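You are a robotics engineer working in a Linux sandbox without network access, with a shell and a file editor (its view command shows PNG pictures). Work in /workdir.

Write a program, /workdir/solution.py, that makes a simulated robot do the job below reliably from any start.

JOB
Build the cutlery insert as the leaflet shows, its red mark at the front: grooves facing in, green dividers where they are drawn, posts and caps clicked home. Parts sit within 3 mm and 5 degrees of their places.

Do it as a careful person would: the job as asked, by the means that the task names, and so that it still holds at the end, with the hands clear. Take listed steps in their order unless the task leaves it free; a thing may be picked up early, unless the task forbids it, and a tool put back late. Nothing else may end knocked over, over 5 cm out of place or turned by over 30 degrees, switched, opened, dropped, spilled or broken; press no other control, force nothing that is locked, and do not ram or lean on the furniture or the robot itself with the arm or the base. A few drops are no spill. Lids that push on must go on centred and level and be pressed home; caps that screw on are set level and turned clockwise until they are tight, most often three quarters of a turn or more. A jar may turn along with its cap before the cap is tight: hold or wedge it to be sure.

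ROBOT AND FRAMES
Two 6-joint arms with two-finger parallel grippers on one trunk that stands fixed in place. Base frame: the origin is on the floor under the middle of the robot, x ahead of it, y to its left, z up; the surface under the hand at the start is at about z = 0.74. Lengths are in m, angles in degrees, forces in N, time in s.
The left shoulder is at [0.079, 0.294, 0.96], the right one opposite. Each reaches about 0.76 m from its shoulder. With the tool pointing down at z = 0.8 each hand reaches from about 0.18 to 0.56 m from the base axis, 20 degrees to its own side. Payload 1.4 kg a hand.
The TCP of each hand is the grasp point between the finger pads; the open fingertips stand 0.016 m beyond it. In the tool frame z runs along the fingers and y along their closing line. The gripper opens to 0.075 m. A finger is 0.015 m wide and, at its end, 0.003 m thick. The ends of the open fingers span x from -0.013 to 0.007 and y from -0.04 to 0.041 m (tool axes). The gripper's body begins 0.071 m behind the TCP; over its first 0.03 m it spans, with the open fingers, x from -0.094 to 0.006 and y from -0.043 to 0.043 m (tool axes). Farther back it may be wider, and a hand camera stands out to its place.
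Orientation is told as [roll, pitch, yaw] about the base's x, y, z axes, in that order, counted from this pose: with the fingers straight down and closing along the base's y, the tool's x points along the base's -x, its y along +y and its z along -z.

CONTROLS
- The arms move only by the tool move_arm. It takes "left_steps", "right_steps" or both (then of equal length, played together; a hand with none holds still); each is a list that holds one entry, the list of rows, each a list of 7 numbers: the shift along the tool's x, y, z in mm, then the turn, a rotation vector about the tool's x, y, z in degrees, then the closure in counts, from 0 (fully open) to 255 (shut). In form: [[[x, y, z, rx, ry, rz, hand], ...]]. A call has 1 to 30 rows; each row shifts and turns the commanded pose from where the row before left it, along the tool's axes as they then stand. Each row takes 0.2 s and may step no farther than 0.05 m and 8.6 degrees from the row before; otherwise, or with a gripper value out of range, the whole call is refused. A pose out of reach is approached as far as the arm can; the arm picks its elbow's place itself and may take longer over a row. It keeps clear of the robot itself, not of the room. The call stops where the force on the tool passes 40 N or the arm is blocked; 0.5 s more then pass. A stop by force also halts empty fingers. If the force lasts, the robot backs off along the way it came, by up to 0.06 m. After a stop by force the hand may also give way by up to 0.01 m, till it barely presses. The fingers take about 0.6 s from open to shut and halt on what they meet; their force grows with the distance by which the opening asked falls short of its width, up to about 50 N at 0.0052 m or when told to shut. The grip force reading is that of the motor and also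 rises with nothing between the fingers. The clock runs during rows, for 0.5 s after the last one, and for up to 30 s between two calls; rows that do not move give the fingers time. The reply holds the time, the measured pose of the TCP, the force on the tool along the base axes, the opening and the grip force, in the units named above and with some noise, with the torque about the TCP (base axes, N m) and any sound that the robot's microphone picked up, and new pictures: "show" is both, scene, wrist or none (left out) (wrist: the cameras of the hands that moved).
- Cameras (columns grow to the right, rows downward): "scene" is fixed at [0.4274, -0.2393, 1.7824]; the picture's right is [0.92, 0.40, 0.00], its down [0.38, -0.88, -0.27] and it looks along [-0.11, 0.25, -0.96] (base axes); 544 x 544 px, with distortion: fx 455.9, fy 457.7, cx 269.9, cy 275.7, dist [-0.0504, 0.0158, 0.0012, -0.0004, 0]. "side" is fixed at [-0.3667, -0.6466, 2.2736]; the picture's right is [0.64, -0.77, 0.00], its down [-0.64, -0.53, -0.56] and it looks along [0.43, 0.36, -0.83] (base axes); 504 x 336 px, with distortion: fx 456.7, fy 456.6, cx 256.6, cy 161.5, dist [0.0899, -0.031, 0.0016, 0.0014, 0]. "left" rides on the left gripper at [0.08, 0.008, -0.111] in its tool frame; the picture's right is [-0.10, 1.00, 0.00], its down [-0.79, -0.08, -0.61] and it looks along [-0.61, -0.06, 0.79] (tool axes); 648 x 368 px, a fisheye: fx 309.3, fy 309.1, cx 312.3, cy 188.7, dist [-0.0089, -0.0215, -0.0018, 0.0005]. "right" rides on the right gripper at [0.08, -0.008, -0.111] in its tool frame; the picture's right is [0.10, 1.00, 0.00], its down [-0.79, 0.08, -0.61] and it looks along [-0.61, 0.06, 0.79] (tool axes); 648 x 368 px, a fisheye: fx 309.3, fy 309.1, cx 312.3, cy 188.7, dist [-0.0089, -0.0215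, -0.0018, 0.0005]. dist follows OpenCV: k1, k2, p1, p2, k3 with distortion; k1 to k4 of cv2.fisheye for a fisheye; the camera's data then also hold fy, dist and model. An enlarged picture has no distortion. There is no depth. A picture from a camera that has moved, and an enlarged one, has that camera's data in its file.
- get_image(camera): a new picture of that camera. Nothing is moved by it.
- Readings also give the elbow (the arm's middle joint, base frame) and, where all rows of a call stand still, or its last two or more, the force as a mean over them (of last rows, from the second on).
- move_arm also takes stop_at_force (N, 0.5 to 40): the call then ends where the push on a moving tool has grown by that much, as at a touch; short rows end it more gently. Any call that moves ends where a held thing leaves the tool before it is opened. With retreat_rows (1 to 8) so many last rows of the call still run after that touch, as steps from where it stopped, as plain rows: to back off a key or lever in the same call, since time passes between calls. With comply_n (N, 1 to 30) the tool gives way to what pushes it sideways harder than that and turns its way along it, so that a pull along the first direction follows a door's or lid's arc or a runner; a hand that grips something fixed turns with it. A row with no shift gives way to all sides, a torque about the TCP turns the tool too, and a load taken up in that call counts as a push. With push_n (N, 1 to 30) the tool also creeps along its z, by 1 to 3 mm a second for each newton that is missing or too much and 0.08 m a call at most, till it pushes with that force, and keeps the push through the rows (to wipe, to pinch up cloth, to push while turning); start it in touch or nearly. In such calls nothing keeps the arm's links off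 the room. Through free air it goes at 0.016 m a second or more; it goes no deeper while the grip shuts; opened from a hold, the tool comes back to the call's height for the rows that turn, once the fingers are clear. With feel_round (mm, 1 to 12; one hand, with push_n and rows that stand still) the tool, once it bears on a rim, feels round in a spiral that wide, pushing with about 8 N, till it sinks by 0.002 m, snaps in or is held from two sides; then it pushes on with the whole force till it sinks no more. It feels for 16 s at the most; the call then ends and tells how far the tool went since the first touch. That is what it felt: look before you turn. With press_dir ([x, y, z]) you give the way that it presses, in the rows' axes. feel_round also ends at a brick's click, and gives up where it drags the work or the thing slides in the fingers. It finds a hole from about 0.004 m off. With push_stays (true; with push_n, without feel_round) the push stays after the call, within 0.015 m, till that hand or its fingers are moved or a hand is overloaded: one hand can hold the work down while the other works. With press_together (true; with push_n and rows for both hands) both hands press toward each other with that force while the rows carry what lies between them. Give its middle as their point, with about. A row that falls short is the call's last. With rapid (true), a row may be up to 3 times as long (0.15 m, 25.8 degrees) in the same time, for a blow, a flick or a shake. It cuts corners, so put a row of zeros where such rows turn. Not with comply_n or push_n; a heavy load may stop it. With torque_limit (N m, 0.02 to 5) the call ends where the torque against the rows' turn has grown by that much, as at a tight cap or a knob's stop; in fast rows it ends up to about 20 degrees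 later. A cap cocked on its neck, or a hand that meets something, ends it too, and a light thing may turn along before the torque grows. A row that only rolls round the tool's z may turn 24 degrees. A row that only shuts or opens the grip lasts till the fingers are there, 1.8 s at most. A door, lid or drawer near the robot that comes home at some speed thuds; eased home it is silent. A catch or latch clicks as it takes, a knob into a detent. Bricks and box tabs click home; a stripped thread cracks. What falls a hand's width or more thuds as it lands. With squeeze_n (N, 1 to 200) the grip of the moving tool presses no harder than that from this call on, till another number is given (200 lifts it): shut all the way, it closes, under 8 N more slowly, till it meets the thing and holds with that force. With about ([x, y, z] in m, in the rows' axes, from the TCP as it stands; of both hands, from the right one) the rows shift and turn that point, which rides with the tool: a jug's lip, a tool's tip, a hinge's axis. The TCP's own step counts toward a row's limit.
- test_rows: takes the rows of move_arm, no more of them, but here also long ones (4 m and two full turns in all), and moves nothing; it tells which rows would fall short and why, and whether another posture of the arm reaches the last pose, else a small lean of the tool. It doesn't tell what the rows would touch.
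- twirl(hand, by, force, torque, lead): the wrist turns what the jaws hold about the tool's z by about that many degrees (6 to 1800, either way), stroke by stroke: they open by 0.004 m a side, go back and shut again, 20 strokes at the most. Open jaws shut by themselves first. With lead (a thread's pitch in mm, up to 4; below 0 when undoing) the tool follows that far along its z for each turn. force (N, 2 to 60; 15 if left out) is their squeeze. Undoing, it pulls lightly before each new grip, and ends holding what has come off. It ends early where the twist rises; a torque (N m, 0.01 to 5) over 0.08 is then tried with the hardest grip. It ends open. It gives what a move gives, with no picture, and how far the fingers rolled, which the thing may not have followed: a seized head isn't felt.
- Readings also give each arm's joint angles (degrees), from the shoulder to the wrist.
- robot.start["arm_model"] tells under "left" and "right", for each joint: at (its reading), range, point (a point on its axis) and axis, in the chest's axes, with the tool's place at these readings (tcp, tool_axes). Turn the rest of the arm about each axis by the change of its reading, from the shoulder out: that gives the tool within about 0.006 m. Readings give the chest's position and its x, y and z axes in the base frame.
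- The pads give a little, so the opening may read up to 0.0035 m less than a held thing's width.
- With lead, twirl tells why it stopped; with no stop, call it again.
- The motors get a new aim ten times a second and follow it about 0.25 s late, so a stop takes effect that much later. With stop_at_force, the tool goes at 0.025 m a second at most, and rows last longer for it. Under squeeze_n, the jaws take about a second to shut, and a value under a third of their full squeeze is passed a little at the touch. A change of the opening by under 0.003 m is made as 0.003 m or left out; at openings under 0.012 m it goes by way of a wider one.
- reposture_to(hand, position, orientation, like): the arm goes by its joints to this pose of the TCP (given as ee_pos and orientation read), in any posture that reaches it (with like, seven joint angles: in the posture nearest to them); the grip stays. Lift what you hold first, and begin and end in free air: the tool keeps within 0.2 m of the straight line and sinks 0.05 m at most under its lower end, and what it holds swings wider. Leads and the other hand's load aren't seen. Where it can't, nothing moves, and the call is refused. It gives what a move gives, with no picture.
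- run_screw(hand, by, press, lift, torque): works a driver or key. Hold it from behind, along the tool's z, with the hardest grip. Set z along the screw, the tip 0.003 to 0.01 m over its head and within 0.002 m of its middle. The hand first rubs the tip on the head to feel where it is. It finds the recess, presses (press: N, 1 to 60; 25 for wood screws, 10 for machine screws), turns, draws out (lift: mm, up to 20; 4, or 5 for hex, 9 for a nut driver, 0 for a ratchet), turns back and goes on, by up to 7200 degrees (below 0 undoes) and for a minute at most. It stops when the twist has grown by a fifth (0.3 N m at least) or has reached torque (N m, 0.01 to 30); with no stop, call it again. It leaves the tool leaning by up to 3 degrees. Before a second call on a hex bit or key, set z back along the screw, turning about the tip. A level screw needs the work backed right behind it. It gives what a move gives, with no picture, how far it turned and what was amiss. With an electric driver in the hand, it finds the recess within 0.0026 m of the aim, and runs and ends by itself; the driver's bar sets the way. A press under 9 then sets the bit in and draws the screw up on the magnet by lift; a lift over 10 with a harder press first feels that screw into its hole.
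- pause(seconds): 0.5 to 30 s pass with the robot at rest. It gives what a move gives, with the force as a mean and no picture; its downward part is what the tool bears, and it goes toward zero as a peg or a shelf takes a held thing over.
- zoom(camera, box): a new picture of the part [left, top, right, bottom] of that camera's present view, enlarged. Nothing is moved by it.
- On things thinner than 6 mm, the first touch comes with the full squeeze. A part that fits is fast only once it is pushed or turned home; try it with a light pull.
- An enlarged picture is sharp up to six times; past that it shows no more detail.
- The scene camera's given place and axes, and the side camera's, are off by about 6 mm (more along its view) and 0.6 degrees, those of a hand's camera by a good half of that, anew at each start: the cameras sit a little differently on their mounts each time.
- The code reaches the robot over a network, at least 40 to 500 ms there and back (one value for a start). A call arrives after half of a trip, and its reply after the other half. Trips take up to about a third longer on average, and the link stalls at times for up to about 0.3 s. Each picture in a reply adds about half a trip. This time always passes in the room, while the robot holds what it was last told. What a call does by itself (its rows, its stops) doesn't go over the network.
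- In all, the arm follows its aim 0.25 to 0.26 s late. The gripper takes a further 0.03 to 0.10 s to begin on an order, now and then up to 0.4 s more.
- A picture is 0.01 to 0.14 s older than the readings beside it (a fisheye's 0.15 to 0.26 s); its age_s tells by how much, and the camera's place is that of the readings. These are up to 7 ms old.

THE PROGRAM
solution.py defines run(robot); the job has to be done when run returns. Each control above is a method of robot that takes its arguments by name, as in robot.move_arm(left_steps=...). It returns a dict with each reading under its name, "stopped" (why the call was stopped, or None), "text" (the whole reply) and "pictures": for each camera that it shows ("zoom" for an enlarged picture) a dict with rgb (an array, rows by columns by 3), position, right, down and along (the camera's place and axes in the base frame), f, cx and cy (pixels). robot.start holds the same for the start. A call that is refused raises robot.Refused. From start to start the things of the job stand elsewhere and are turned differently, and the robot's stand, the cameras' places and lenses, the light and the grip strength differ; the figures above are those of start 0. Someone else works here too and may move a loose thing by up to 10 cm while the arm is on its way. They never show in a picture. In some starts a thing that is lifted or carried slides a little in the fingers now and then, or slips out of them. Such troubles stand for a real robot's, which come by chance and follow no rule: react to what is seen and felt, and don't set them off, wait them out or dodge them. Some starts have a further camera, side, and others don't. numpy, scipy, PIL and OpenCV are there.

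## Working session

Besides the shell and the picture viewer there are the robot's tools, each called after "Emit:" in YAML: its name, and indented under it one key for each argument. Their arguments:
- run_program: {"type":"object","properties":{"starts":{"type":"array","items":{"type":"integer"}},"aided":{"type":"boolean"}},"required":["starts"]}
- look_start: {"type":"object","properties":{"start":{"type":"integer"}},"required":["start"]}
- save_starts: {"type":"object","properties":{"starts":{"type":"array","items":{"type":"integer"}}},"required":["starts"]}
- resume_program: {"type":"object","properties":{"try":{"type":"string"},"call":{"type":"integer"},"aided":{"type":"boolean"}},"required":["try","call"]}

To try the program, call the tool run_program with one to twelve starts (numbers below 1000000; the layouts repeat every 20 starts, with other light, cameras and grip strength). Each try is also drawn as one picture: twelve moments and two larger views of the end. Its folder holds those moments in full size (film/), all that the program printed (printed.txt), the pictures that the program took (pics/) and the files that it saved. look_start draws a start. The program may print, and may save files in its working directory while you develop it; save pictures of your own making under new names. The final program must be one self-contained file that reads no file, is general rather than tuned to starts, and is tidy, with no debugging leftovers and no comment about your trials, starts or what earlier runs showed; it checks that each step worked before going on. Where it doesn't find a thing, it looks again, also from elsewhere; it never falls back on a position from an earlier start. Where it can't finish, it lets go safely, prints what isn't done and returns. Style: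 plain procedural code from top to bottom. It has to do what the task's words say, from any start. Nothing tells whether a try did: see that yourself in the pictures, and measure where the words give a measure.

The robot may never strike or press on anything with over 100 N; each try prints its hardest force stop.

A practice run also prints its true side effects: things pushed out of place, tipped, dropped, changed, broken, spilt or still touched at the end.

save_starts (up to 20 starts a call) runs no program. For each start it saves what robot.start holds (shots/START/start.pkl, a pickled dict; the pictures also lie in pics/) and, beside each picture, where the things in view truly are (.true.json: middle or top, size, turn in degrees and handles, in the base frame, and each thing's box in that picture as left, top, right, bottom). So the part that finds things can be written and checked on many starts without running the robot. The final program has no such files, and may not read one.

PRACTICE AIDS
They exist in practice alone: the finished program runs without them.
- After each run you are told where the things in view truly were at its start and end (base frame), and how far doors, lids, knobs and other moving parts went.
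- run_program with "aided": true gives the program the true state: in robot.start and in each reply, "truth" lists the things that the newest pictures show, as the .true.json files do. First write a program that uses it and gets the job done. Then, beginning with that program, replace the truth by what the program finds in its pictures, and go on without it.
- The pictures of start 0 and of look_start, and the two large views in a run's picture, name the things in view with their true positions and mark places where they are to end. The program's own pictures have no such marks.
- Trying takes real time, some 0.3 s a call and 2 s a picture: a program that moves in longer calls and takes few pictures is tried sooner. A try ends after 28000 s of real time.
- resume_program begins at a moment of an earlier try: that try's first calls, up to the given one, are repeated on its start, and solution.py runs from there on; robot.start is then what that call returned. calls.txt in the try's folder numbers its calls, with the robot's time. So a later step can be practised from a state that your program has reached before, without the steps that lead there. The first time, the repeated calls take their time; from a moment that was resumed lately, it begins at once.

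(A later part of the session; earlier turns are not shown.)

```bash
cd /workdir && cat src/40_vision.py src/50_motion.py
```

```text
# ---------------------------------------------------------------- fitting the parts' edges to pictures

def camera_frame(picture):
    return pose(picture['position'], np.c_[picture['right'], picture['down'], picture['along']])


def to_pixels(picture, points):
    """Where points of the camera's frame appear."""
    flat = points[..., :2] / np.maximum(points[..., 2:], 0.01)
    if picture.get('model') == 'fisheye':
        size = norm(flat, axis=-1, keepdims=True) + 1e-9
        flat = flat * np.arctan(size) / size
    return flat * picture['f'] + (picture['cx'], picture['cy'])


def enlarge(camera, frame, points, least=60):
    """A new, enlarged picture of the part of a camera's view that holds these points."""
    whole = world.cameras[camera]
    size = np.array(whole['rgb'].shape[1::-1])
    pixels = np.clip(to_pixels(whole, apply(inv(frame), points)), 0, size)
    half = np.maximum(np.ptp(pixels, axis=0) / 2 + 4, least / 2)
    middle = np.clip((pixels.min(0) + pixels.max(0)) / 2, np.minimum(half, size / 2), np.maximum(size - half, size / 2))
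    box = np.r_[np.maximum(middle - half, 0), np.minimum(middle + half, size)]
    picture = world.robot.zoom(camera=camera, box=[int(v) for v in box])['pictures']['zoom']
    light = np.log(picture['rgb'].astype(np.float32) + 14)
    red, green, blue = np.moveaxis(light, 2, 0)
    tone = np.dstack([light.mean(2), 1.2 * (red - blue), 1.5 * (green - (red + blue) / 2)])
    return SimpleNamespace(picture=picture, frame=frame, tone=cv2.GaussianBlur(tone, (0, 0), 0.7), maps={},
                           size=np.array(tone.shape[1::-1]), robot=robot_solids())


def robot_solids():
    solids = []
    for arm in world.arms.values():
        tool = true_tool(arm)
        frames = tool @ inv(links(arm.hand, arm.q)[6]) @ links(arm.hand, arm.q)
        solids += [planes @ inv(frames[link]) for link, planes in LINK_SOLIDS.items()]
        for (low, z0), (high, z1) in hand_blocks(arm.opening / MM + 2):
            solids.append((solid(low, z0, z1, high) - (0, 0, 0, 1.4 * MM)) @ inv(tool))
    return np.array(solids)


def hidden(eye, points, solids):
    """Which points a solid hides from the eye."""
    result = np.zeros(len(points), bool)
    for planes in solids:
        start = planes[:, :3] @ eye + planes[:, 3] + 0.4 * MM
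        if start.max() < 8 * MM:
            continue  # the camera's own housing
        end = planes[:, :3] @ points.T + planes[:, 3:] + 0.4 * MM
        some = np.flatnonzero((end[start > 0] < 0).all(0) & ~result)
        start, end = start[:, None], end[:, some]
        crossing = start / np.where(start == end, 1e-9, start - end)
        result[some] = np.where(start > 0, crossing, 0).max(0) < np.where(end > 0, crossing, 1).min(0)
    return result


def visible_edges(view, parts, shift):
    """Short pieces of the parts' edges that the view should show once they are shifted, and whose they are."""
    to_camera = inv(view.frame) @ shift
    edges = np.concatenate([apply(part.pose, part.shape.edges) for part in parts])
    depth = np.maximum(apply(to_camera, edges)[..., 2].mean(1), 0.06)
    counts = np.clip(np.round(norm(edges[:, 1] - edges[:, 0], axis=1) * view.picture['f'] / depth / 14), 1, 60).astype(int)
    edge = np.repeat(np.arange(len(edges)), counts)
    rank = np.arange(len(edge)) - np.repeat(np.cumsum(counts) - counts, counts)
    share = np.c_[rank + 0.1, rank + 0.9] / counts[edge, None]
    pieces = edges[edge, :1] + share[..., None] * (edges[edge, 1:] - edges[edge, :1])
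    seen = apply(to_camera, pieces)
    pixels = to_pixels(view.picture, seen)
    shown = ((seen[..., 2] > 0.03).all(1) & ((pixels > 4) & (pixels < view.size - 5)).all((1, 2))
             & (norm(pixels[:, 1] - pixels[:, 0], axis=1) > 2.5))
    others = [part for part in world.parts if all(part is not one for one in parts)]
    solids = np.concatenate([part.shape.solids @ inv(part.pose) for part in parts]
                            + [part.shape.solids @ inv(part.pose) @ shift for part in others] + [view.robot @ shift])
    shown[shown] = ~hidden(inv(to_camera)[:3, 3], pieces[shown].reshape(-1, 3), solids).reshape(-1, 2).any(1)
    return pieces[shown], np.repeat(np.arange(len(parts)), [len(part.shape.edges) for part in parts])[edge[shown]]


def edge_geometry(view, pieces, pivot):
    """The pieces' ends and normals in the picture, and how a twist about the pivot moves them across."""
    seen = apply(inv(view.frame), pieces)
    ends = to_pixels(view.picture, seen)
    along = ends[:, 1] - ends[:, 0]
    normals = along[:, ::-1] * (1, -1) / norm(along, axis=1, keepdims=True)
    middle, pivot = seen.mean(1), inv(view.frame) @ pivot
    slope = np.c_[normals, -(normals * middle[:, :2]).sum(1) / middle[:, 2]] * view.picture['f'] / middle[:, 2:]
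    return ends, normals, np.c_[slope @ pivot[:3, :3], np.cross(middle - pivot[:3, 3], slope) @ pivot[:3, :3]]


def edge_nearness(view, blur):
    """For twelve directions, how near each pixel is to an edge of that direction."""
    if not view.maps:
        tone = cv2.GaussianBlur(view.tone, (0, 0), 0.8)
        gx, gy = cv2.Sobel(tone, cv2.CV_32F, 1, 0) / 4, cv2.Sobel(tone, cv2.CV_32F, 0, 1) / 4
        xx, yy, xy = (gx * gx).sum(2), (gy * gy).sum(2), (gx * gy).sum(2)
        angle, size = np.arctan2(2 * xy, xx - yy) / 2, np.sqrt(xx + yy) * 1000
        found = cv2.Canny((size * np.cos(angle)).astype(np.int16), (size * np.sin(angle)).astype(np.int16),
                          35, 70, L2gradient=True) > 0
        view.maps[0] = np.array([cv2.distanceTransform(
            (~found | (abs(np.sin(angle - way * np.pi / 12)) > 0.27)).astype(np.uint8), cv2.DIST_L2, 3) for way in range(12)])
    if blur not in view.maps:
        near = np.array([m - 0.7 * cv2.blur(m, (61, 61)) for m in np.exp(-0.5 * (view.maps[0] / blur) ** 2)])
        near[:, [0, -1]] = near[:, :, [0, -1]] = 0
        view.maps[blur] = near
    return view.maps[blur]


def search(views, parts, pivot, doubt, count=2000):
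    """Coarse-to-fine search for the twist about the pivot that puts the parts on the views' edges."""
    random = np.random.default_rng(0)
    samples, slopes = [], []
    for view in views:
        pieces = random.permutation(visible_edges(view, parts, np.eye(4))[0])[:300 // len(views)]
        _, normals, slope = edge_geometry(view, pieces, pivot)
        ways = np.round(np.arctan2(normals[:, 1], normals[:, 0]) / np.pi * 12).astype(np.int32) % 12
        samples.append((view, apply(inv(pivot), pieces.mean(1)).T.astype(np.float32), ways))
        slopes.append(slope)
    slopes = np.concatenate(slopes)
    if len(slopes) < 12:
        return np.zeros(6), 0
    stiffness, prior = slopes.T @ slopes / len(slopes), inv(doubt)

    def score(twists, blur):
        total = 0
        for view, points, ways in samples:
            frames = (inv(view.frame) @ pivot @ twist(twists)).astype(np.float32)
            seen = frames[:, :3, :3] @ points + frames[:, :3, 3:]
            scale = view.picture['f'] / np.maximum(seen[:, 2], 0.01)
            columns = np.clip(seen[:, 0] * scale + (view.picture['cx'] + 0.5), 0, view.size[0] - 1).astype(np.int32)
            rows = np.clip(seen[:, 1] * scale + (view.picture['cy'] + 0.5), 0, view.size[1] - 1).astype(np.int32)
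            total = total + edge_nearness(view, blur)[ways, rows, columns].sum(1)
        return total / len(slopes) - 0.002 * (twists @ prior * twists).sum(1)

    twists = random.multivariate_normal(np.zeros(6), doubt * 1.5, count * 3)
    twists[0] = 0
    reach = np.sqrt(np.trace(stiffness @ doubt))
    for blur in [b for b in (20, 12, 8, 8, 5, 5, 3, 3, 2, 2) if b <= max(reach / 1.5, 3)]:
        twists = twists[np.argsort(-score(twists, blur))[:600]]
        best = []
        while len(twists) and len(best) < 20:
            best.append(twists[0])
            apart = twists - twists[0]
            twists = twists[(apart @ stiffness * apart).sum(1) > (blur / 2) ** 2]
        steps = random.multivariate_normal(np.zeros(6), inv(stiffness * 7.4 / blur ** 2 + prior * 3), (count // len(best), len(best)))
        twists = np.r_[best, (steps + best).reshape(-1, 6)]
    scores = score(twists, 2)
    return twists[scores.argmax()], scores.max()


def edge_peaks(view, ends, normals):
    """Offsets and strengths of the edges that the picture shows across each piece."""
    steps = np.arange(-9, 9.01, 0.5)
    grid = (ends[:, None, :1] + np.linspace(0, 1, 7)[:, None, None] * (ends[:, None, 1:] - ends[:, None, :1])
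            + steps[:, None] * normals[:, None, None]).reshape(len(ends), -1, 2).astype(np.float32)
    tones = cv2.remap(view.tone, grid[..., 0], grid[..., 1], cv2.INTER_LINEAR, borderMode=cv2.BORDER_REPLICATE)
    tones = tones.reshape(len(ends), 7, -1, 3).mean(1)
    change = norm(tones[:, 4:] - tones[:, :-4], axis=2)
    a, b, c = change[:, :-2], change[:, 1:-1], change[:, 2:]
    peak = (b > a) & (b >= c) & (b > 0.025)
    return peak * (steps[3:-3] + 0.25 * (a - c) / np.minimum(a - 2 * b + c, -1e-9)), peak * b / (b + 0.08)


def align(views, parts, pivot, doubt):
    """Fits the parts to the views as one body in which each has its slack. Gives their shift, its doubt and a score."""
    six, score = search(views, parts, pivot, doubt)
    shift, found = pivot @ twist(six) @ inv(pivot), []
    for view in views:
        pieces, owners = visible_edges(view, parts, shift)
        if len(pieces):
            ends, normals, slopes = edge_geometry(view, apply(shift, pieces), pivot)
            found.append((owners, slopes, *edge_peaks(view, ends, normals)))
    if not score or not found:
        return np.eye(4), doubt, 0
    owners, slopes, offsets, strengths = (np.concatenate(column) for column in zip(*found))
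    belongs = owners == np.arange(len(parts))[:, None]
    slack = np.array([carried(np.diag(part.slack ** 2), inv(pivot) @ part.pose) for part in parts]) * (len(parts) > 1)
    prior, step, own = inv(doubt), np.zeros(6), np.zeros((len(parts), 6))
    for width in np.repeat((2.5, 1.5, 1.0, 0.7), 6):
        expected = (slopes * (step + own)[owners]).sum(1, keepdims=True)
        weights = strengths * np.exp(-0.5 * ((offsets - expected) / width) ** 2)
        weights /= weights.sum(1, keepdims=True) + 0.15
        hold = (belongs * weights.sum(1))[:, None] * slopes.T @ slopes
        pull = ((belongs * (weights * offsets).sum(1)) @ slopes)[..., None]
        soft = inv(np.eye(6) + hold @ slack)
        stiffness = (soft @ hold).sum(0) + prior
        step = np.linalg.solve(stiffness, (soft @ pull).sum(0)[:, 0] - prior @ six)
        own = (slack @ soft @ (pull - hold @ step[:, None]))[..., 0]
    return pivot @ twist(step) @ twist(six) @ inv(pivot), inv(stiffness), score


# ---------------------------------------------------------------- moving

def other(arm):
    return world.arms['left' if arm.hand == 'right' else 'right']


def rows_needed(step):
    return int(max(norm(step[:3]) / 0.048, norm(step[3:]) / (8.3 * DEG))) + 1


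def send(arm, aims, rest=0):
    """Commands the arm through these joint angles, then lets it rest for some rows."""
    rows = []
    for q in aims:
        goal = links(arm.hand, np.clip(q, LIMITS[0] + (1, 1, 19, 1, 1, 1), LIMITS[1] - 1))[6]
        for left in range(rows_needed(untwist(inv(arm.aim) @ goal)), 0, -1):
            step = untwist(inv(arm.aim) @ goal) / left
            if norm(step[:3]) < 0.2 * MM:
                step[2] -= 0.4 * MM  # the robot leaves out rows that hardly move
            arm.aim = arm.aim @ twist(step)
            rows.append([*(step[:3] / MM).tolist(), *(step[3:] / DEG).tolist(), arm.closure])
    rows += [[0, 0, 0, 0, 0, 0, arm.closure]] * rest
    for first in range(0, len(rows), 30):
        reply = world.robot.move_arm(**{arm.hand + '_steps': [rows[first:first + 30]]})
        take_readings(reply)
        if reply['stopped'] or 'out of reach' in reply['text']:
            rest_here(arm)
            raise Trouble(f"the {arm.hand} arm was stopped: {reply['stopped'] or 'out of reach'}")


def rest_here(arm):
    """Makes the pose that the arm has got to its command."""
    reply, hand = world.reply, arm.hand
    arm.aim = read_tool(reply, hand)
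    with suppress(world.robot.Refused):
        take_readings(world.robot.reposture_to(hand=hand, position=list(reply[hand + '_ee_pos']), like=list(
            reply[hand + '_joint angles']), orientation=list(reply[hand + '_orientation'])))


def follow(arm, path, free=True):
    """Moves through these joint readings, leading each joint by as much as its friction holds it back."""
    ways, aims, last = np.zeros(6), [], arm.q
    for q in path:
        ways = np.where(abs(q - last) > 0.01, np.sign(q - last), ways)
        aims.append(q + arm.lead.mean(0) + ways * (arm.lead[1] - arm.lead[0]) / 2)
        last = q
    send(arm, aims, rest=1)
    if free:
        arm.lead += 0.35 * (last - arm.q) * np.array([ways < 0, ways > 0])
        usual = np.array([-FRICTION, FRICTION])
        arm.lead = np.clip(arm.lead, usual - 1.3 * FRICTION, usual + 1.3 * FRICTION)


def glide(arm, goal, stride=0.012, free=True):
    """Moves the tool along a straight line."""
    now = true_tool(arm)
    step = untwist(inv(now) @ goal)
    count = int(max(norm(step[:3]) / stride, norm(step[3:]) / (4 * DEG))) + 1
    follow(arm, [joints_for(arm, now @ twist(step * (i + 1) / count)) for i in range(count)], free)


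def point_slopes(arm, point):
    """Shift and turn of a point of the tool along the kit's axes, for a degree of each joint."""
    frames = links(arm.hand, arm.q)
    into_kit = true_tool(arm)[:3, :3] @ frames[6, :3, :3].T
    return np.kron(np.eye(2), into_kit) @ jacobian(arm.hand, frames, apply(frames[6], point))


def nudge(arm, point, error, weights):
    """One small correction, made with those joints that promise the least scatter."""
    slopes, error = weights @ point_slopes(arm, point), weights @ error
    noise = np.c_[inv(point_slopes(arm, np.zeros(3))) * SCATTER, np.diag([0.15, 0.1, 0.1, 0.1, 0.06, 0.06])]
    options = []
    for used in list(product((0, 1), repeat=6))[1:]:
        some = slopes * used
        change = np.linalg.solve(some.T @ some + 0.5 * np.eye(6), some.T @ error)
        options.append((((some @ change - error) ** 4).sum() + 0.25 * norm(some @ noise) ** 2, change))
    follow(arm, [arm.q + min(options, key=lambda option: option[0])[1]])


def steer(arm, goal, held, weights, tries=12):
    """Brings a frame that rides on the tool to its goal, until no weighted error is over one."""
    for attempt in range(tries):
        error = offset(goal, true_tool(arm) @ held)
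        keep('steer', e=weights @ error, lead=arm.lead[1] - arm.lead[0])
        if abs(weights @ error).max() < 1 + 0.05 * attempt:
            break
        nudge(arm, held[:3, 3], error, weights)
    return attempt == 0


def set_fingers(arm, opening):
    """Opens the fingers to so many millimetres, or shuts them with 0."""
    arm.closure = int(np.clip(round(255 * (1 - opening / 75)), 0, 255))
    send(arm, [], rest=3)


@lru_cache
def hand_dots(opening):
    """Points along the edges of a hand whose fingers are so many millimetres apart."""
    edges = [edge for (low, z0), (high, z1) in hand_blocks(opening)
             for edge in (*rim(low, z0), *rim(high, z1), *np.stack([level(low, z0), level(high, z1)], 1))]
    return np.unique(dots(edges, 12 * MM).round(4), axis=0)


def clearance(tools, points, leave_out, hulls=()):
    """For each tool frame, the least distance from points of the tool to anything else."""
    hulls = [*hulls, *SURROUNDINGS, ROBOT_STAND @ inv(world.base)]
    hulls += [part.shape.hull @ inv(part.pose) for part in world.parts if part is not leave_out]
    points = (points @ tools[:, :3, :3].transpose(0, 2, 1) + tools[:, None, :3, 3]).transpose(0, 2, 1)
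    return np.min([(planes[:, :3] @ points + planes[:, 3:]).max(1).min(1) for planes in hulls], axis=0)


def drawn_in(arm, q, height):
    """Joint readings with the tool this much higher, and nearer to the shoulder if the reach needs it."""
    tool = true_tool(arm, q)
    inward = shoulder(arm) - tool[:3, 3]
    inward = inward * (1, 1, 0) / norm(inward[:2])
    options = joints_for(arm, pose(np.outer(np.r_[0:0.1:0.01, 0:-0.12:-0.01], inward)) @ raised(tool, height))
    return options[np.argmax(joint_room(options) > 2)] if height else q


def joint_path(arm, corners):
    """Rows from corner to corner in joint space, easing in and out."""
    path = []
    for a, b in zip(corners, corners[1:]):
        length = norm(links(arm.hand, a)[6, :3, 3] - links(arm.hand, b)[6, :3, 3])
        count = int(max(length / 0.025, abs(b - a).max() / 4.5) + 1.9)
        path += [a + (b - a) * (1 - np.cos(np.pi * (i + 1) / count)) / 2 for i in range(count) if abs(b - a).max() > 0]
    return path


def travel(arm, goal):
    """Moves through free air to these joint readings, going higher where something is in the way."""
    points = hand_dots(round(arm.opening / MM))
    if arm.part:
        points = np.r_[points, apply(arm.held, arm.part.shape.dots)]
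    other_hand = solid(rectangle(-100, 105, -70, 70), -200, 16) @ inv(true_tool(other(arm)))
    options = []
    for rise, fall in sorted(product((0, 0.03, 0.06, 0.1), repeat=2), key=sum):
        path = joint_path(arm, [arm.q, drawn_in(arm, arm.q, rise), drawn_in(arm, goal, fall), goal])
        tools = np.array([true_tool(arm, q) for q in [arm.q] + path])
        room = clearance(tools, points, arm.part, [other_hand])
        wanted = [room[end] - 0.002 + 0.15 * norm(tools[:, :3, 3] - tools[end, :3, 3], axis=1) for end in (0, -1)]
        options.append(((np.minimum(np.minimum(*wanted), 0.02) - room).max(), path))
        if options[-1][0] <= 0:
            break
    lacking, path = min(options, key=lambda option: option[0])
    if lacking > 0: note('travel', arm.hand, 'lacking', round(lacking / MM))
    if lacking > 0.012:
        raise Trouble(f'the {arm.hand} arm finds no free way')
    follow(arm, path)
```

```bash
cd /workdir && cat src/60_look.py src/65_hunt.py src/70_plan.py
```

```text
# ---------------------------------------------------------------- looking

OUT_OF_VIEW = np.array([-60., 0, 95, 70, 90, 0])
GOOD_FIT = 0.25


def box_corners(frame, x, y, z):
    return apply(frame, np.array(list(product(x, y, z))))


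def standing_parts():
    return [part for part in world.parts if all(part is not arm.part for arm in world.arms.values())]


def find_kit():
    """Finds the kit in the scene camera's picture; this ties the kit's frame to the robot's."""
    given = camera_frame(world.cameras['scene'])
    best = (0, None)
    for x, y in product((0.46, 0.36, 0.56), (0, 0.12, -0.12)):
        world.base = inv(pose((x, y, 0.752)))
        view = enlarge('scene', world.base @ given, box_corners(np.eye(4), (-0.24, 0.24), (-0.42, 0.42), (0,)))
        for doubt in (spread(55, 45, 10, 0.4, 0.4, 3), spread(8, 8, 12, 0.5, 0.5, 1)):
            shift, _, score = align([view], world.parts, np.eye(4), np.diag(doubt ** 2))
            view.frame = inv(shift) @ view.frame
        best = max(best, (score, view.frame), key=lambda option: option[0])
        if score > 0.35:
            break
    if best[0] < GOOD_FIT:
        raise Trouble('the kit is not to be seen')
    world.scene = best[1]
    kit, eye = given @ inv(world.scene), given[:3, 3]
    origin = eye + (kit[:3, 3] - eye) * (0.752 - eye[2]) / (kit[2, 3] - eye[2])
    world.base = inv(pose(origin, turn('z', np.arctan2(kit[1, 0], kit[0, 0]) / DEG)))


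def place_camera(arm, view, widen):
    """Learns from a view of the kit where that hand truly is. Tells whether the view pinned it down."""
    arm.doubt[LOCAL, LOCAL] += np.diag(spread(0.2, 0.2, 0.2, 0.05, 0.05, 0.05) ** 2)
    slopes = camera_slopes(arm)
    shift, doubt, score = align([view], standing_parts(), view.frame, slopes @ arm.doubt @ slopes.T * widen)
    if score > GOOD_FIT:
        learn_camera(arm, inv(shift) @ view.frame, doubt + np.diag(spread(0.05, 0.05, 0.05, 0.015, 0.015, 0.015) ** 2))
    return score > GOOD_FIT and np.diag(doubt)[:3].max() < (0.8 * MM) ** 2


def look(arm, points=None):
    """A picture from a hand's camera, of these points or of what is near the fingers, fitted to the kit."""
    frame = true_camera(arm)
    view = enlarge(arm.hand, frame, apply(frame, [(-0.6, -0.53, 1), (0.6, 0.17, 1)]) if points is None else points)
    if not place_camera(arm, view, 2):
        frame = true_camera(arm)
        place_camera(arm, enlarge(arm.hand, frame, apply(frame, [(-1.3, -0.7, 1), (1.3, 0.5, 1)])), 4)
    view.frame, view.robot = true_camera(arm), robot_solids()
    if arm.part:
        arm.part.pose = true_tool(arm) @ arm.held
    return view


def tool_frame(position, yaw=0, tilt=0):
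    """A tool frame with the fingers down, turned about the vertical and tilted about their closing line."""
    return pose(position, turn('z', yaw) @ turn('y', -np.asarray(tilt)) @ DOWN)


def watch_post(arm):
    """Joint readings at which the hand is out of the other's way and its camera sees the plate from the side."""
    s = SIDE[arm.hand]
    x, height, tilt = (v.ravel() for v in np.meshgrid((-0.12, -0.08, -0.04, 0), (0.26, 0.23, 0.2), (42, 38)))
    q = joints_for(arm, tool_frame(np.c_[x, 0 * x + 0.3 * s, height], -s * np.arctan2(0.3, -x) / DEG, tilt))
    return q[np.argmax(np.minimum(joint_room(q), 5))]


PLATE_ROOM = box_corners(np.eye(4), (-0.14, 0.14), (-0.17, 0.17), (0, 0.11))


def watch(arm):
    if norm(arm.q - watch_post(arm)) > 12:
        travel(arm, watch_post(arm))
    return look(arm, PLATE_ROOM)


def measure_fingertips(arm):
    """Corrects the camera's place on the hand from a picture of the open fingertips over the white plate."""
    travel(arm, joints_for(arm, tool_frame((-0.04, 0.02 * SIDE[arm.hand], 0.07), -25 * SIDE[arm.hand], 5)))
    tips = np.array([[5.5, side * (arm.opening / MM / 2 + 1.2), 15.5] for side in (-1, 1)]) * MM
    view = enlarge(arm.hand, arm.mount, box_corners(np.eye(4), (-0.03, 0.025), (-0.055, 0.055), (0, 0.02)))
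    light, rays = view.tone[..., 0], []
    for tip in apply(inv(arm.mount), tips):
        (column, row), reach = to_pixels(view.picture, tip), int(11 * MM * view.picture['f'] / tip[2])
        left, top = max(int(column) - reach, 0), max(int(row) - reach, 0)
        window = light[top:top + 3 * reach, left:left + 2 * reach]
        rows, columns = np.nonzero(window < (np.percentile(window[-reach:], 10) + np.percentile(window[:4], 10)) / 2)
        apex = rows < rows.min() + reach / 9
        rays.append([(left + columns[apex].mean() - view.picture['cx']) / view.picture['f'],
                     (top + rows[apex].mean() - view.picture['cy']) / view.picture['f'], 1])
    rays = np.array(rays) @ arm.mount[:3, :3].T
    rays /= norm(rays[:, [0, 2]], axis=1, keepdims=True)
    middle = rays.mean(0) * (tips[1, 1] - tips[0, 1]) / (rays[1, 1] - rays[0, 1])
    correction = tips.mean(0) - middle - arm.mount[:3, 3]
    note('tips', arm.hand, correction / MM, world.robot.z)
    if norm(correction) < 15 * MM:
        arm.mount = pose(correction) @ arm.mount
        arm.errors[MOUNT][:3] = 0
        arm.doubt[MOUNT, :] = arm.doubt[:, MOUNT] = 0
        arm.doubt[MOUNT, MOUNT] = np.diag(spread(0.5, 0.5, 0.5, 0.4, 0.4, 0.4) ** 2)
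        arm.doubt[LOCAL, LOCAL] += np.diag(spread(3, 3, 3, 0.3, 0.3, 0.3) ** 2)


def start_up(robot):
    world.robot, world.reply, world.cameras = robot, robot.start, robot.start['pictures']
    world.arms = {hand: new_arm(hand, robot.start) for hand in SIDE}
    world.parts = [new_part('plate', np.eye(4))] + [new_part(kind, place) for kind in RACKS for place in RACKS[kind]]
    for arm in world.arms.values():
        follow(arm, joint_path(arm, [arm.q, OUT_OF_VIEW]))
    find_kit()


# ---------------------------------------------------------------- finding loose parts

TABLE_ROOM = box_corners(np.eye(4), (-0.29, 0.22), (-0.42, 0.42), (0,))


def ground(x, y):
    """The height of the plate, the board or the table."""
    return np.select([(abs(x) < 0.122) & (abs(y) < 0.152), (x > -0.14) & (x < 0.193) & (abs(y) < 0.375)], [0.01, 0], -0.012)


def resting_turns(kind):
    """The ways in which a loose part can stand or lie."""
    if kind == 'cap':
        return [np.eye(3)]
    step = 10 if SHAPES[kind].half[0] < 0.05 else 4
    return [turn('z', yaw) @ turn('x', roll) for roll, end in ((0, 180), (90, 360)) for yaw in range(0, end, step)]


def likely_places(view, kind, count):
    """Resting poses at which the view shows edges like those of such a part, the likeliest first."""
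    body, step = SHAPES[kind], 0.003 if kind == 'cap' else 0.005
    x, y = np.mgrid[-0.29:0.22:step, -0.42:0.42:step]
    to_camera = inv(view.frame)
    grid = apply(to_camera, np.stack([x, y, ground(x, y)], -1))
    depth = np.median(grid[..., 2][grid[..., 2] > 0.1])
    near = edge_nearness(view, max(round(0.6 * step * view.picture['f'] / depth), 2))
    found = []
    for rotation in resting_turns(kind):
        rest = pose((0, 0, -(body.dots @ rotation.T)[:, 2].min()), rotation)
        edges = apply(rest, body.edges)
        edge = np.searchsorted(np.cumsum(norm(edges[:, 1] - edges[:, 0], axis=1)), np.linspace(0, 0.999, 110) * norm(edges[:, 1] - edges[:, 0], axis=1).sum())
        share = (np.arange(110) * 0.618 % 1)[:, None]
        points = edges[edge, 0] + share * (edges[edge, 1] - edges[edge, 0])
        shown = ~hidden(view.frame[:3, 3], points, body.solids @ inv(rest))
        ends = to_pixels(view.picture, apply(to_camera, edges[edge[shown]]))
        ways = np.round(np.arctan2(*((ends[:, 1] - ends[:, 0]) * (-1, 1)).T) / np.pi * 12).astype(int) % 12
        pixels = to_pixels(view.picture, grid[:, :, None].astype(np.float32) + (points[shown] @ to_camera[:3, :3].T).astype(np.float32))
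        columns, rows = np.moveaxis(np.clip(pixels + 0.5, 0, view.size - 1).astype(np.int32), -1, 0)
        score = near[ways, rows, columns].mean(-1)
        peaks = np.flatnonzero(score == cv2.dilate(score, np.ones((7, 7))))
        for i in peaks[np.argsort(-score.flat[peaks])[:count]]:
            found.append((score.flat[i], pose((x.flat[i], y.flat[i], ground(x.flat[i], y.flat[i]))) @ rest))
    note('likely', [(round(float(s), 2), (p[:2, 3] / MM).round().tolist()) for s, p in sorted(found, key=lambda option: -option[0])[:8]])
    return [place for _, place in sorted(found, key=lambda option: -option[0])[:count]]


# ---------------------------------------------------------------- choosing a hand and a grip

DETOUR = 6


def place_for(frame, entry, turns=(0,), final=True, leans=(0,)):
    """Where a part is to go: it meets its slot or hole this much higher, and may be turned by any of the turns."""
    return SimpleNamespace(frame=frame, entry=entry * MM, turns=turns, final=final, leans=leans)


def opening_for(width):
    return min(width + 22, 75)


@lru_cache
def grip_sets(kind):
    """For each width by which a part can be held: the tool frames in the part's frame, and how little each is liked."""
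    def grips(width, yaws, offsets, tilts, height, pad):
        yaw, along, tilt = np.array(list(product(yaws, offsets, tilts)), float).T
        tools = tool_frame(np.c_[along, 0 * along, 0 * along + height] * MM, yaw, tilt) @ pose(-np.array(pad) * MM)
        if kind == 'cap':
            tools[:, :3, 3] -= turn('z', yaw)[..., 0] * (8 - tilt[:, None] / 9) * MM
        points = np.array([apply(tool, hand_dots(opening_for(width))) for tool in tools])
        free = (points @ body.hull[:, :3].T + body.hull[:, 3]).max(2).min(1) > 4 * MM
        return width, tools[free], ((along / 50) ** 2 + ((tilt - 10) / 25) ** 2 + 1.5 * (width > 50))[free]

    body = SHAPES[kind]
    length, thickness = np.round(2 * body.half / MM)
    if kind == 'post':
        return [grips(thickness, range(0, 360, 90), (0,), range(0, 56, 5), 30, (-2, 0, 6))]
    if kind == 'cap':
        return [grips(thickness, range(0, 360, 15), (0,), range(0, 46, 5), 2.5, (7, 0, 16))]
    offsets = [at for at in (0, -12, 12, -34, 34, -68, 68, -98, 98) if abs(at) < length / 2 - 18]
    sets = [grips(thickness, (0, 180), offsets, range(-20, 41, 5), 38, (-2, 0, 8))]
    if length < 70:
        sets.append(grips(length, (90, 270), (0,), range(0, 46, 5), 42, (-2, 0, 10)))
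    return sets


def leaned(frame, lean):
    """A frame tipped toward the robot about its own origin."""
    return pose(frame[:3, 3], turn('y', -lean) @ frame[:3, :3])


def strain(arm, tools):
    """How awkward these tool frames are for the arm: nothing, more, or endless where they are out of reach."""
    q = joints_for(arm, tools)
    to_limit = np.minimum(q - LIMITS[0], LIMITS[1] - q).min(-1)
    reached = (joint_room(q) > 0) & (to_limit > 3) & (SIDE[arm.hand] * tools[..., 1, 3] > -0.16)
    return np.where(reached, (np.maximum(62 - q[..., 2], 0) / 12) ** 2 + np.maximum(8 - to_limit, 0) / 2, np.inf)


def best_carry(part, start, place):
    """The easiest way for one hand to take the part from a pose to a place, or None."""
    options = []
    for arm, (width, grips, dislike) in product(world.arms.values(), grip_sets(part.kind)):
        taking = dislike + np.maximum(strain(arm, start @ grips), strain(arm, raised(start, 0.028) @ grips))
        some = np.flatnonzero(taking < np.inf)
        some = some[clearance(raised(start, 0.003) @ grips[some], hand_dots(opening_for(width)), part) > 2.5 * MM]
        for angle, lean in product(place.turns, place.leans) if len(some) else ():
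            end = place.frame @ pose(rotation=turn('z', angle))
            mouth = leaned(raised(end, place.entry), lean)
            release = mouth if lean else raised(end, 0.025 * (width > 50))
            placing = np.maximum(strain(arm, raised(mouth, 0.02) @ grips[some]), strain(arm, release @ grips[some]))
            costs = taking[some] + 1.5 * placing + (3 + lean / 3) * (lean > 0)
            options += [SimpleNamespace(cost=cost, arm=arm, grip=grip, width=width, end=end, mouth=mouth, release=release,
                                        lean=lean, place=place) for cost, grip in zip(costs, grips[some]) if cost < np.inf]
    for carry in sorted(options, key=lambda option: option.cost)[:400]:
        tool = raised(carry.release, 0.003) @ carry.grip
        if clearance(tool[None], hand_dots(opening_for(carry.width)), part)[0] > 2.5 * MM:
            return carry
    return None


def is_free(place, part):
    """Whether a slot or hole is empty, or a spot on the open has room for the part."""
    if place.entry:
        return all(norm(p.pose[:3, 3] - place.frame[:3, 3]) > 0.02 for p in world.parts[1:])
    return clearance(raised(place.frame, 0.02)[None], part.shape.dots, part)[0] > 0.015 and all(
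        norm(p.pose[:3, 3] - place.frame[:3, 3]) > 0.05 for p in world.parts if p.kind == 'cap')


def best_route(parts, place, stations=()):
    """The part to take and its first carry on the easiest way to the place, by way of a station if need be."""
    routes = [(carry.cost, part, carry) for part in parts for carry in [best_carry(part, part.pose, place)] if carry]
    if min([route[0] for route in routes], default=np.inf) > DETOUR:
        for station in filter(lambda station: is_free(station, parts[0]), stations):
            second = best_carry(parts[0], station.frame, place)
            for part in parts if second else ():
                first = best_carry(part, part.pose, station)
                if first:
                    routes.append((first.cost + second.cost + DETOUR, part, first))
    if not routes:
        raise Trouble(f'no hand can bring a {parts[0].kind} to its place')
    return min(routes, key=lambda route: route[0])[1:]
```

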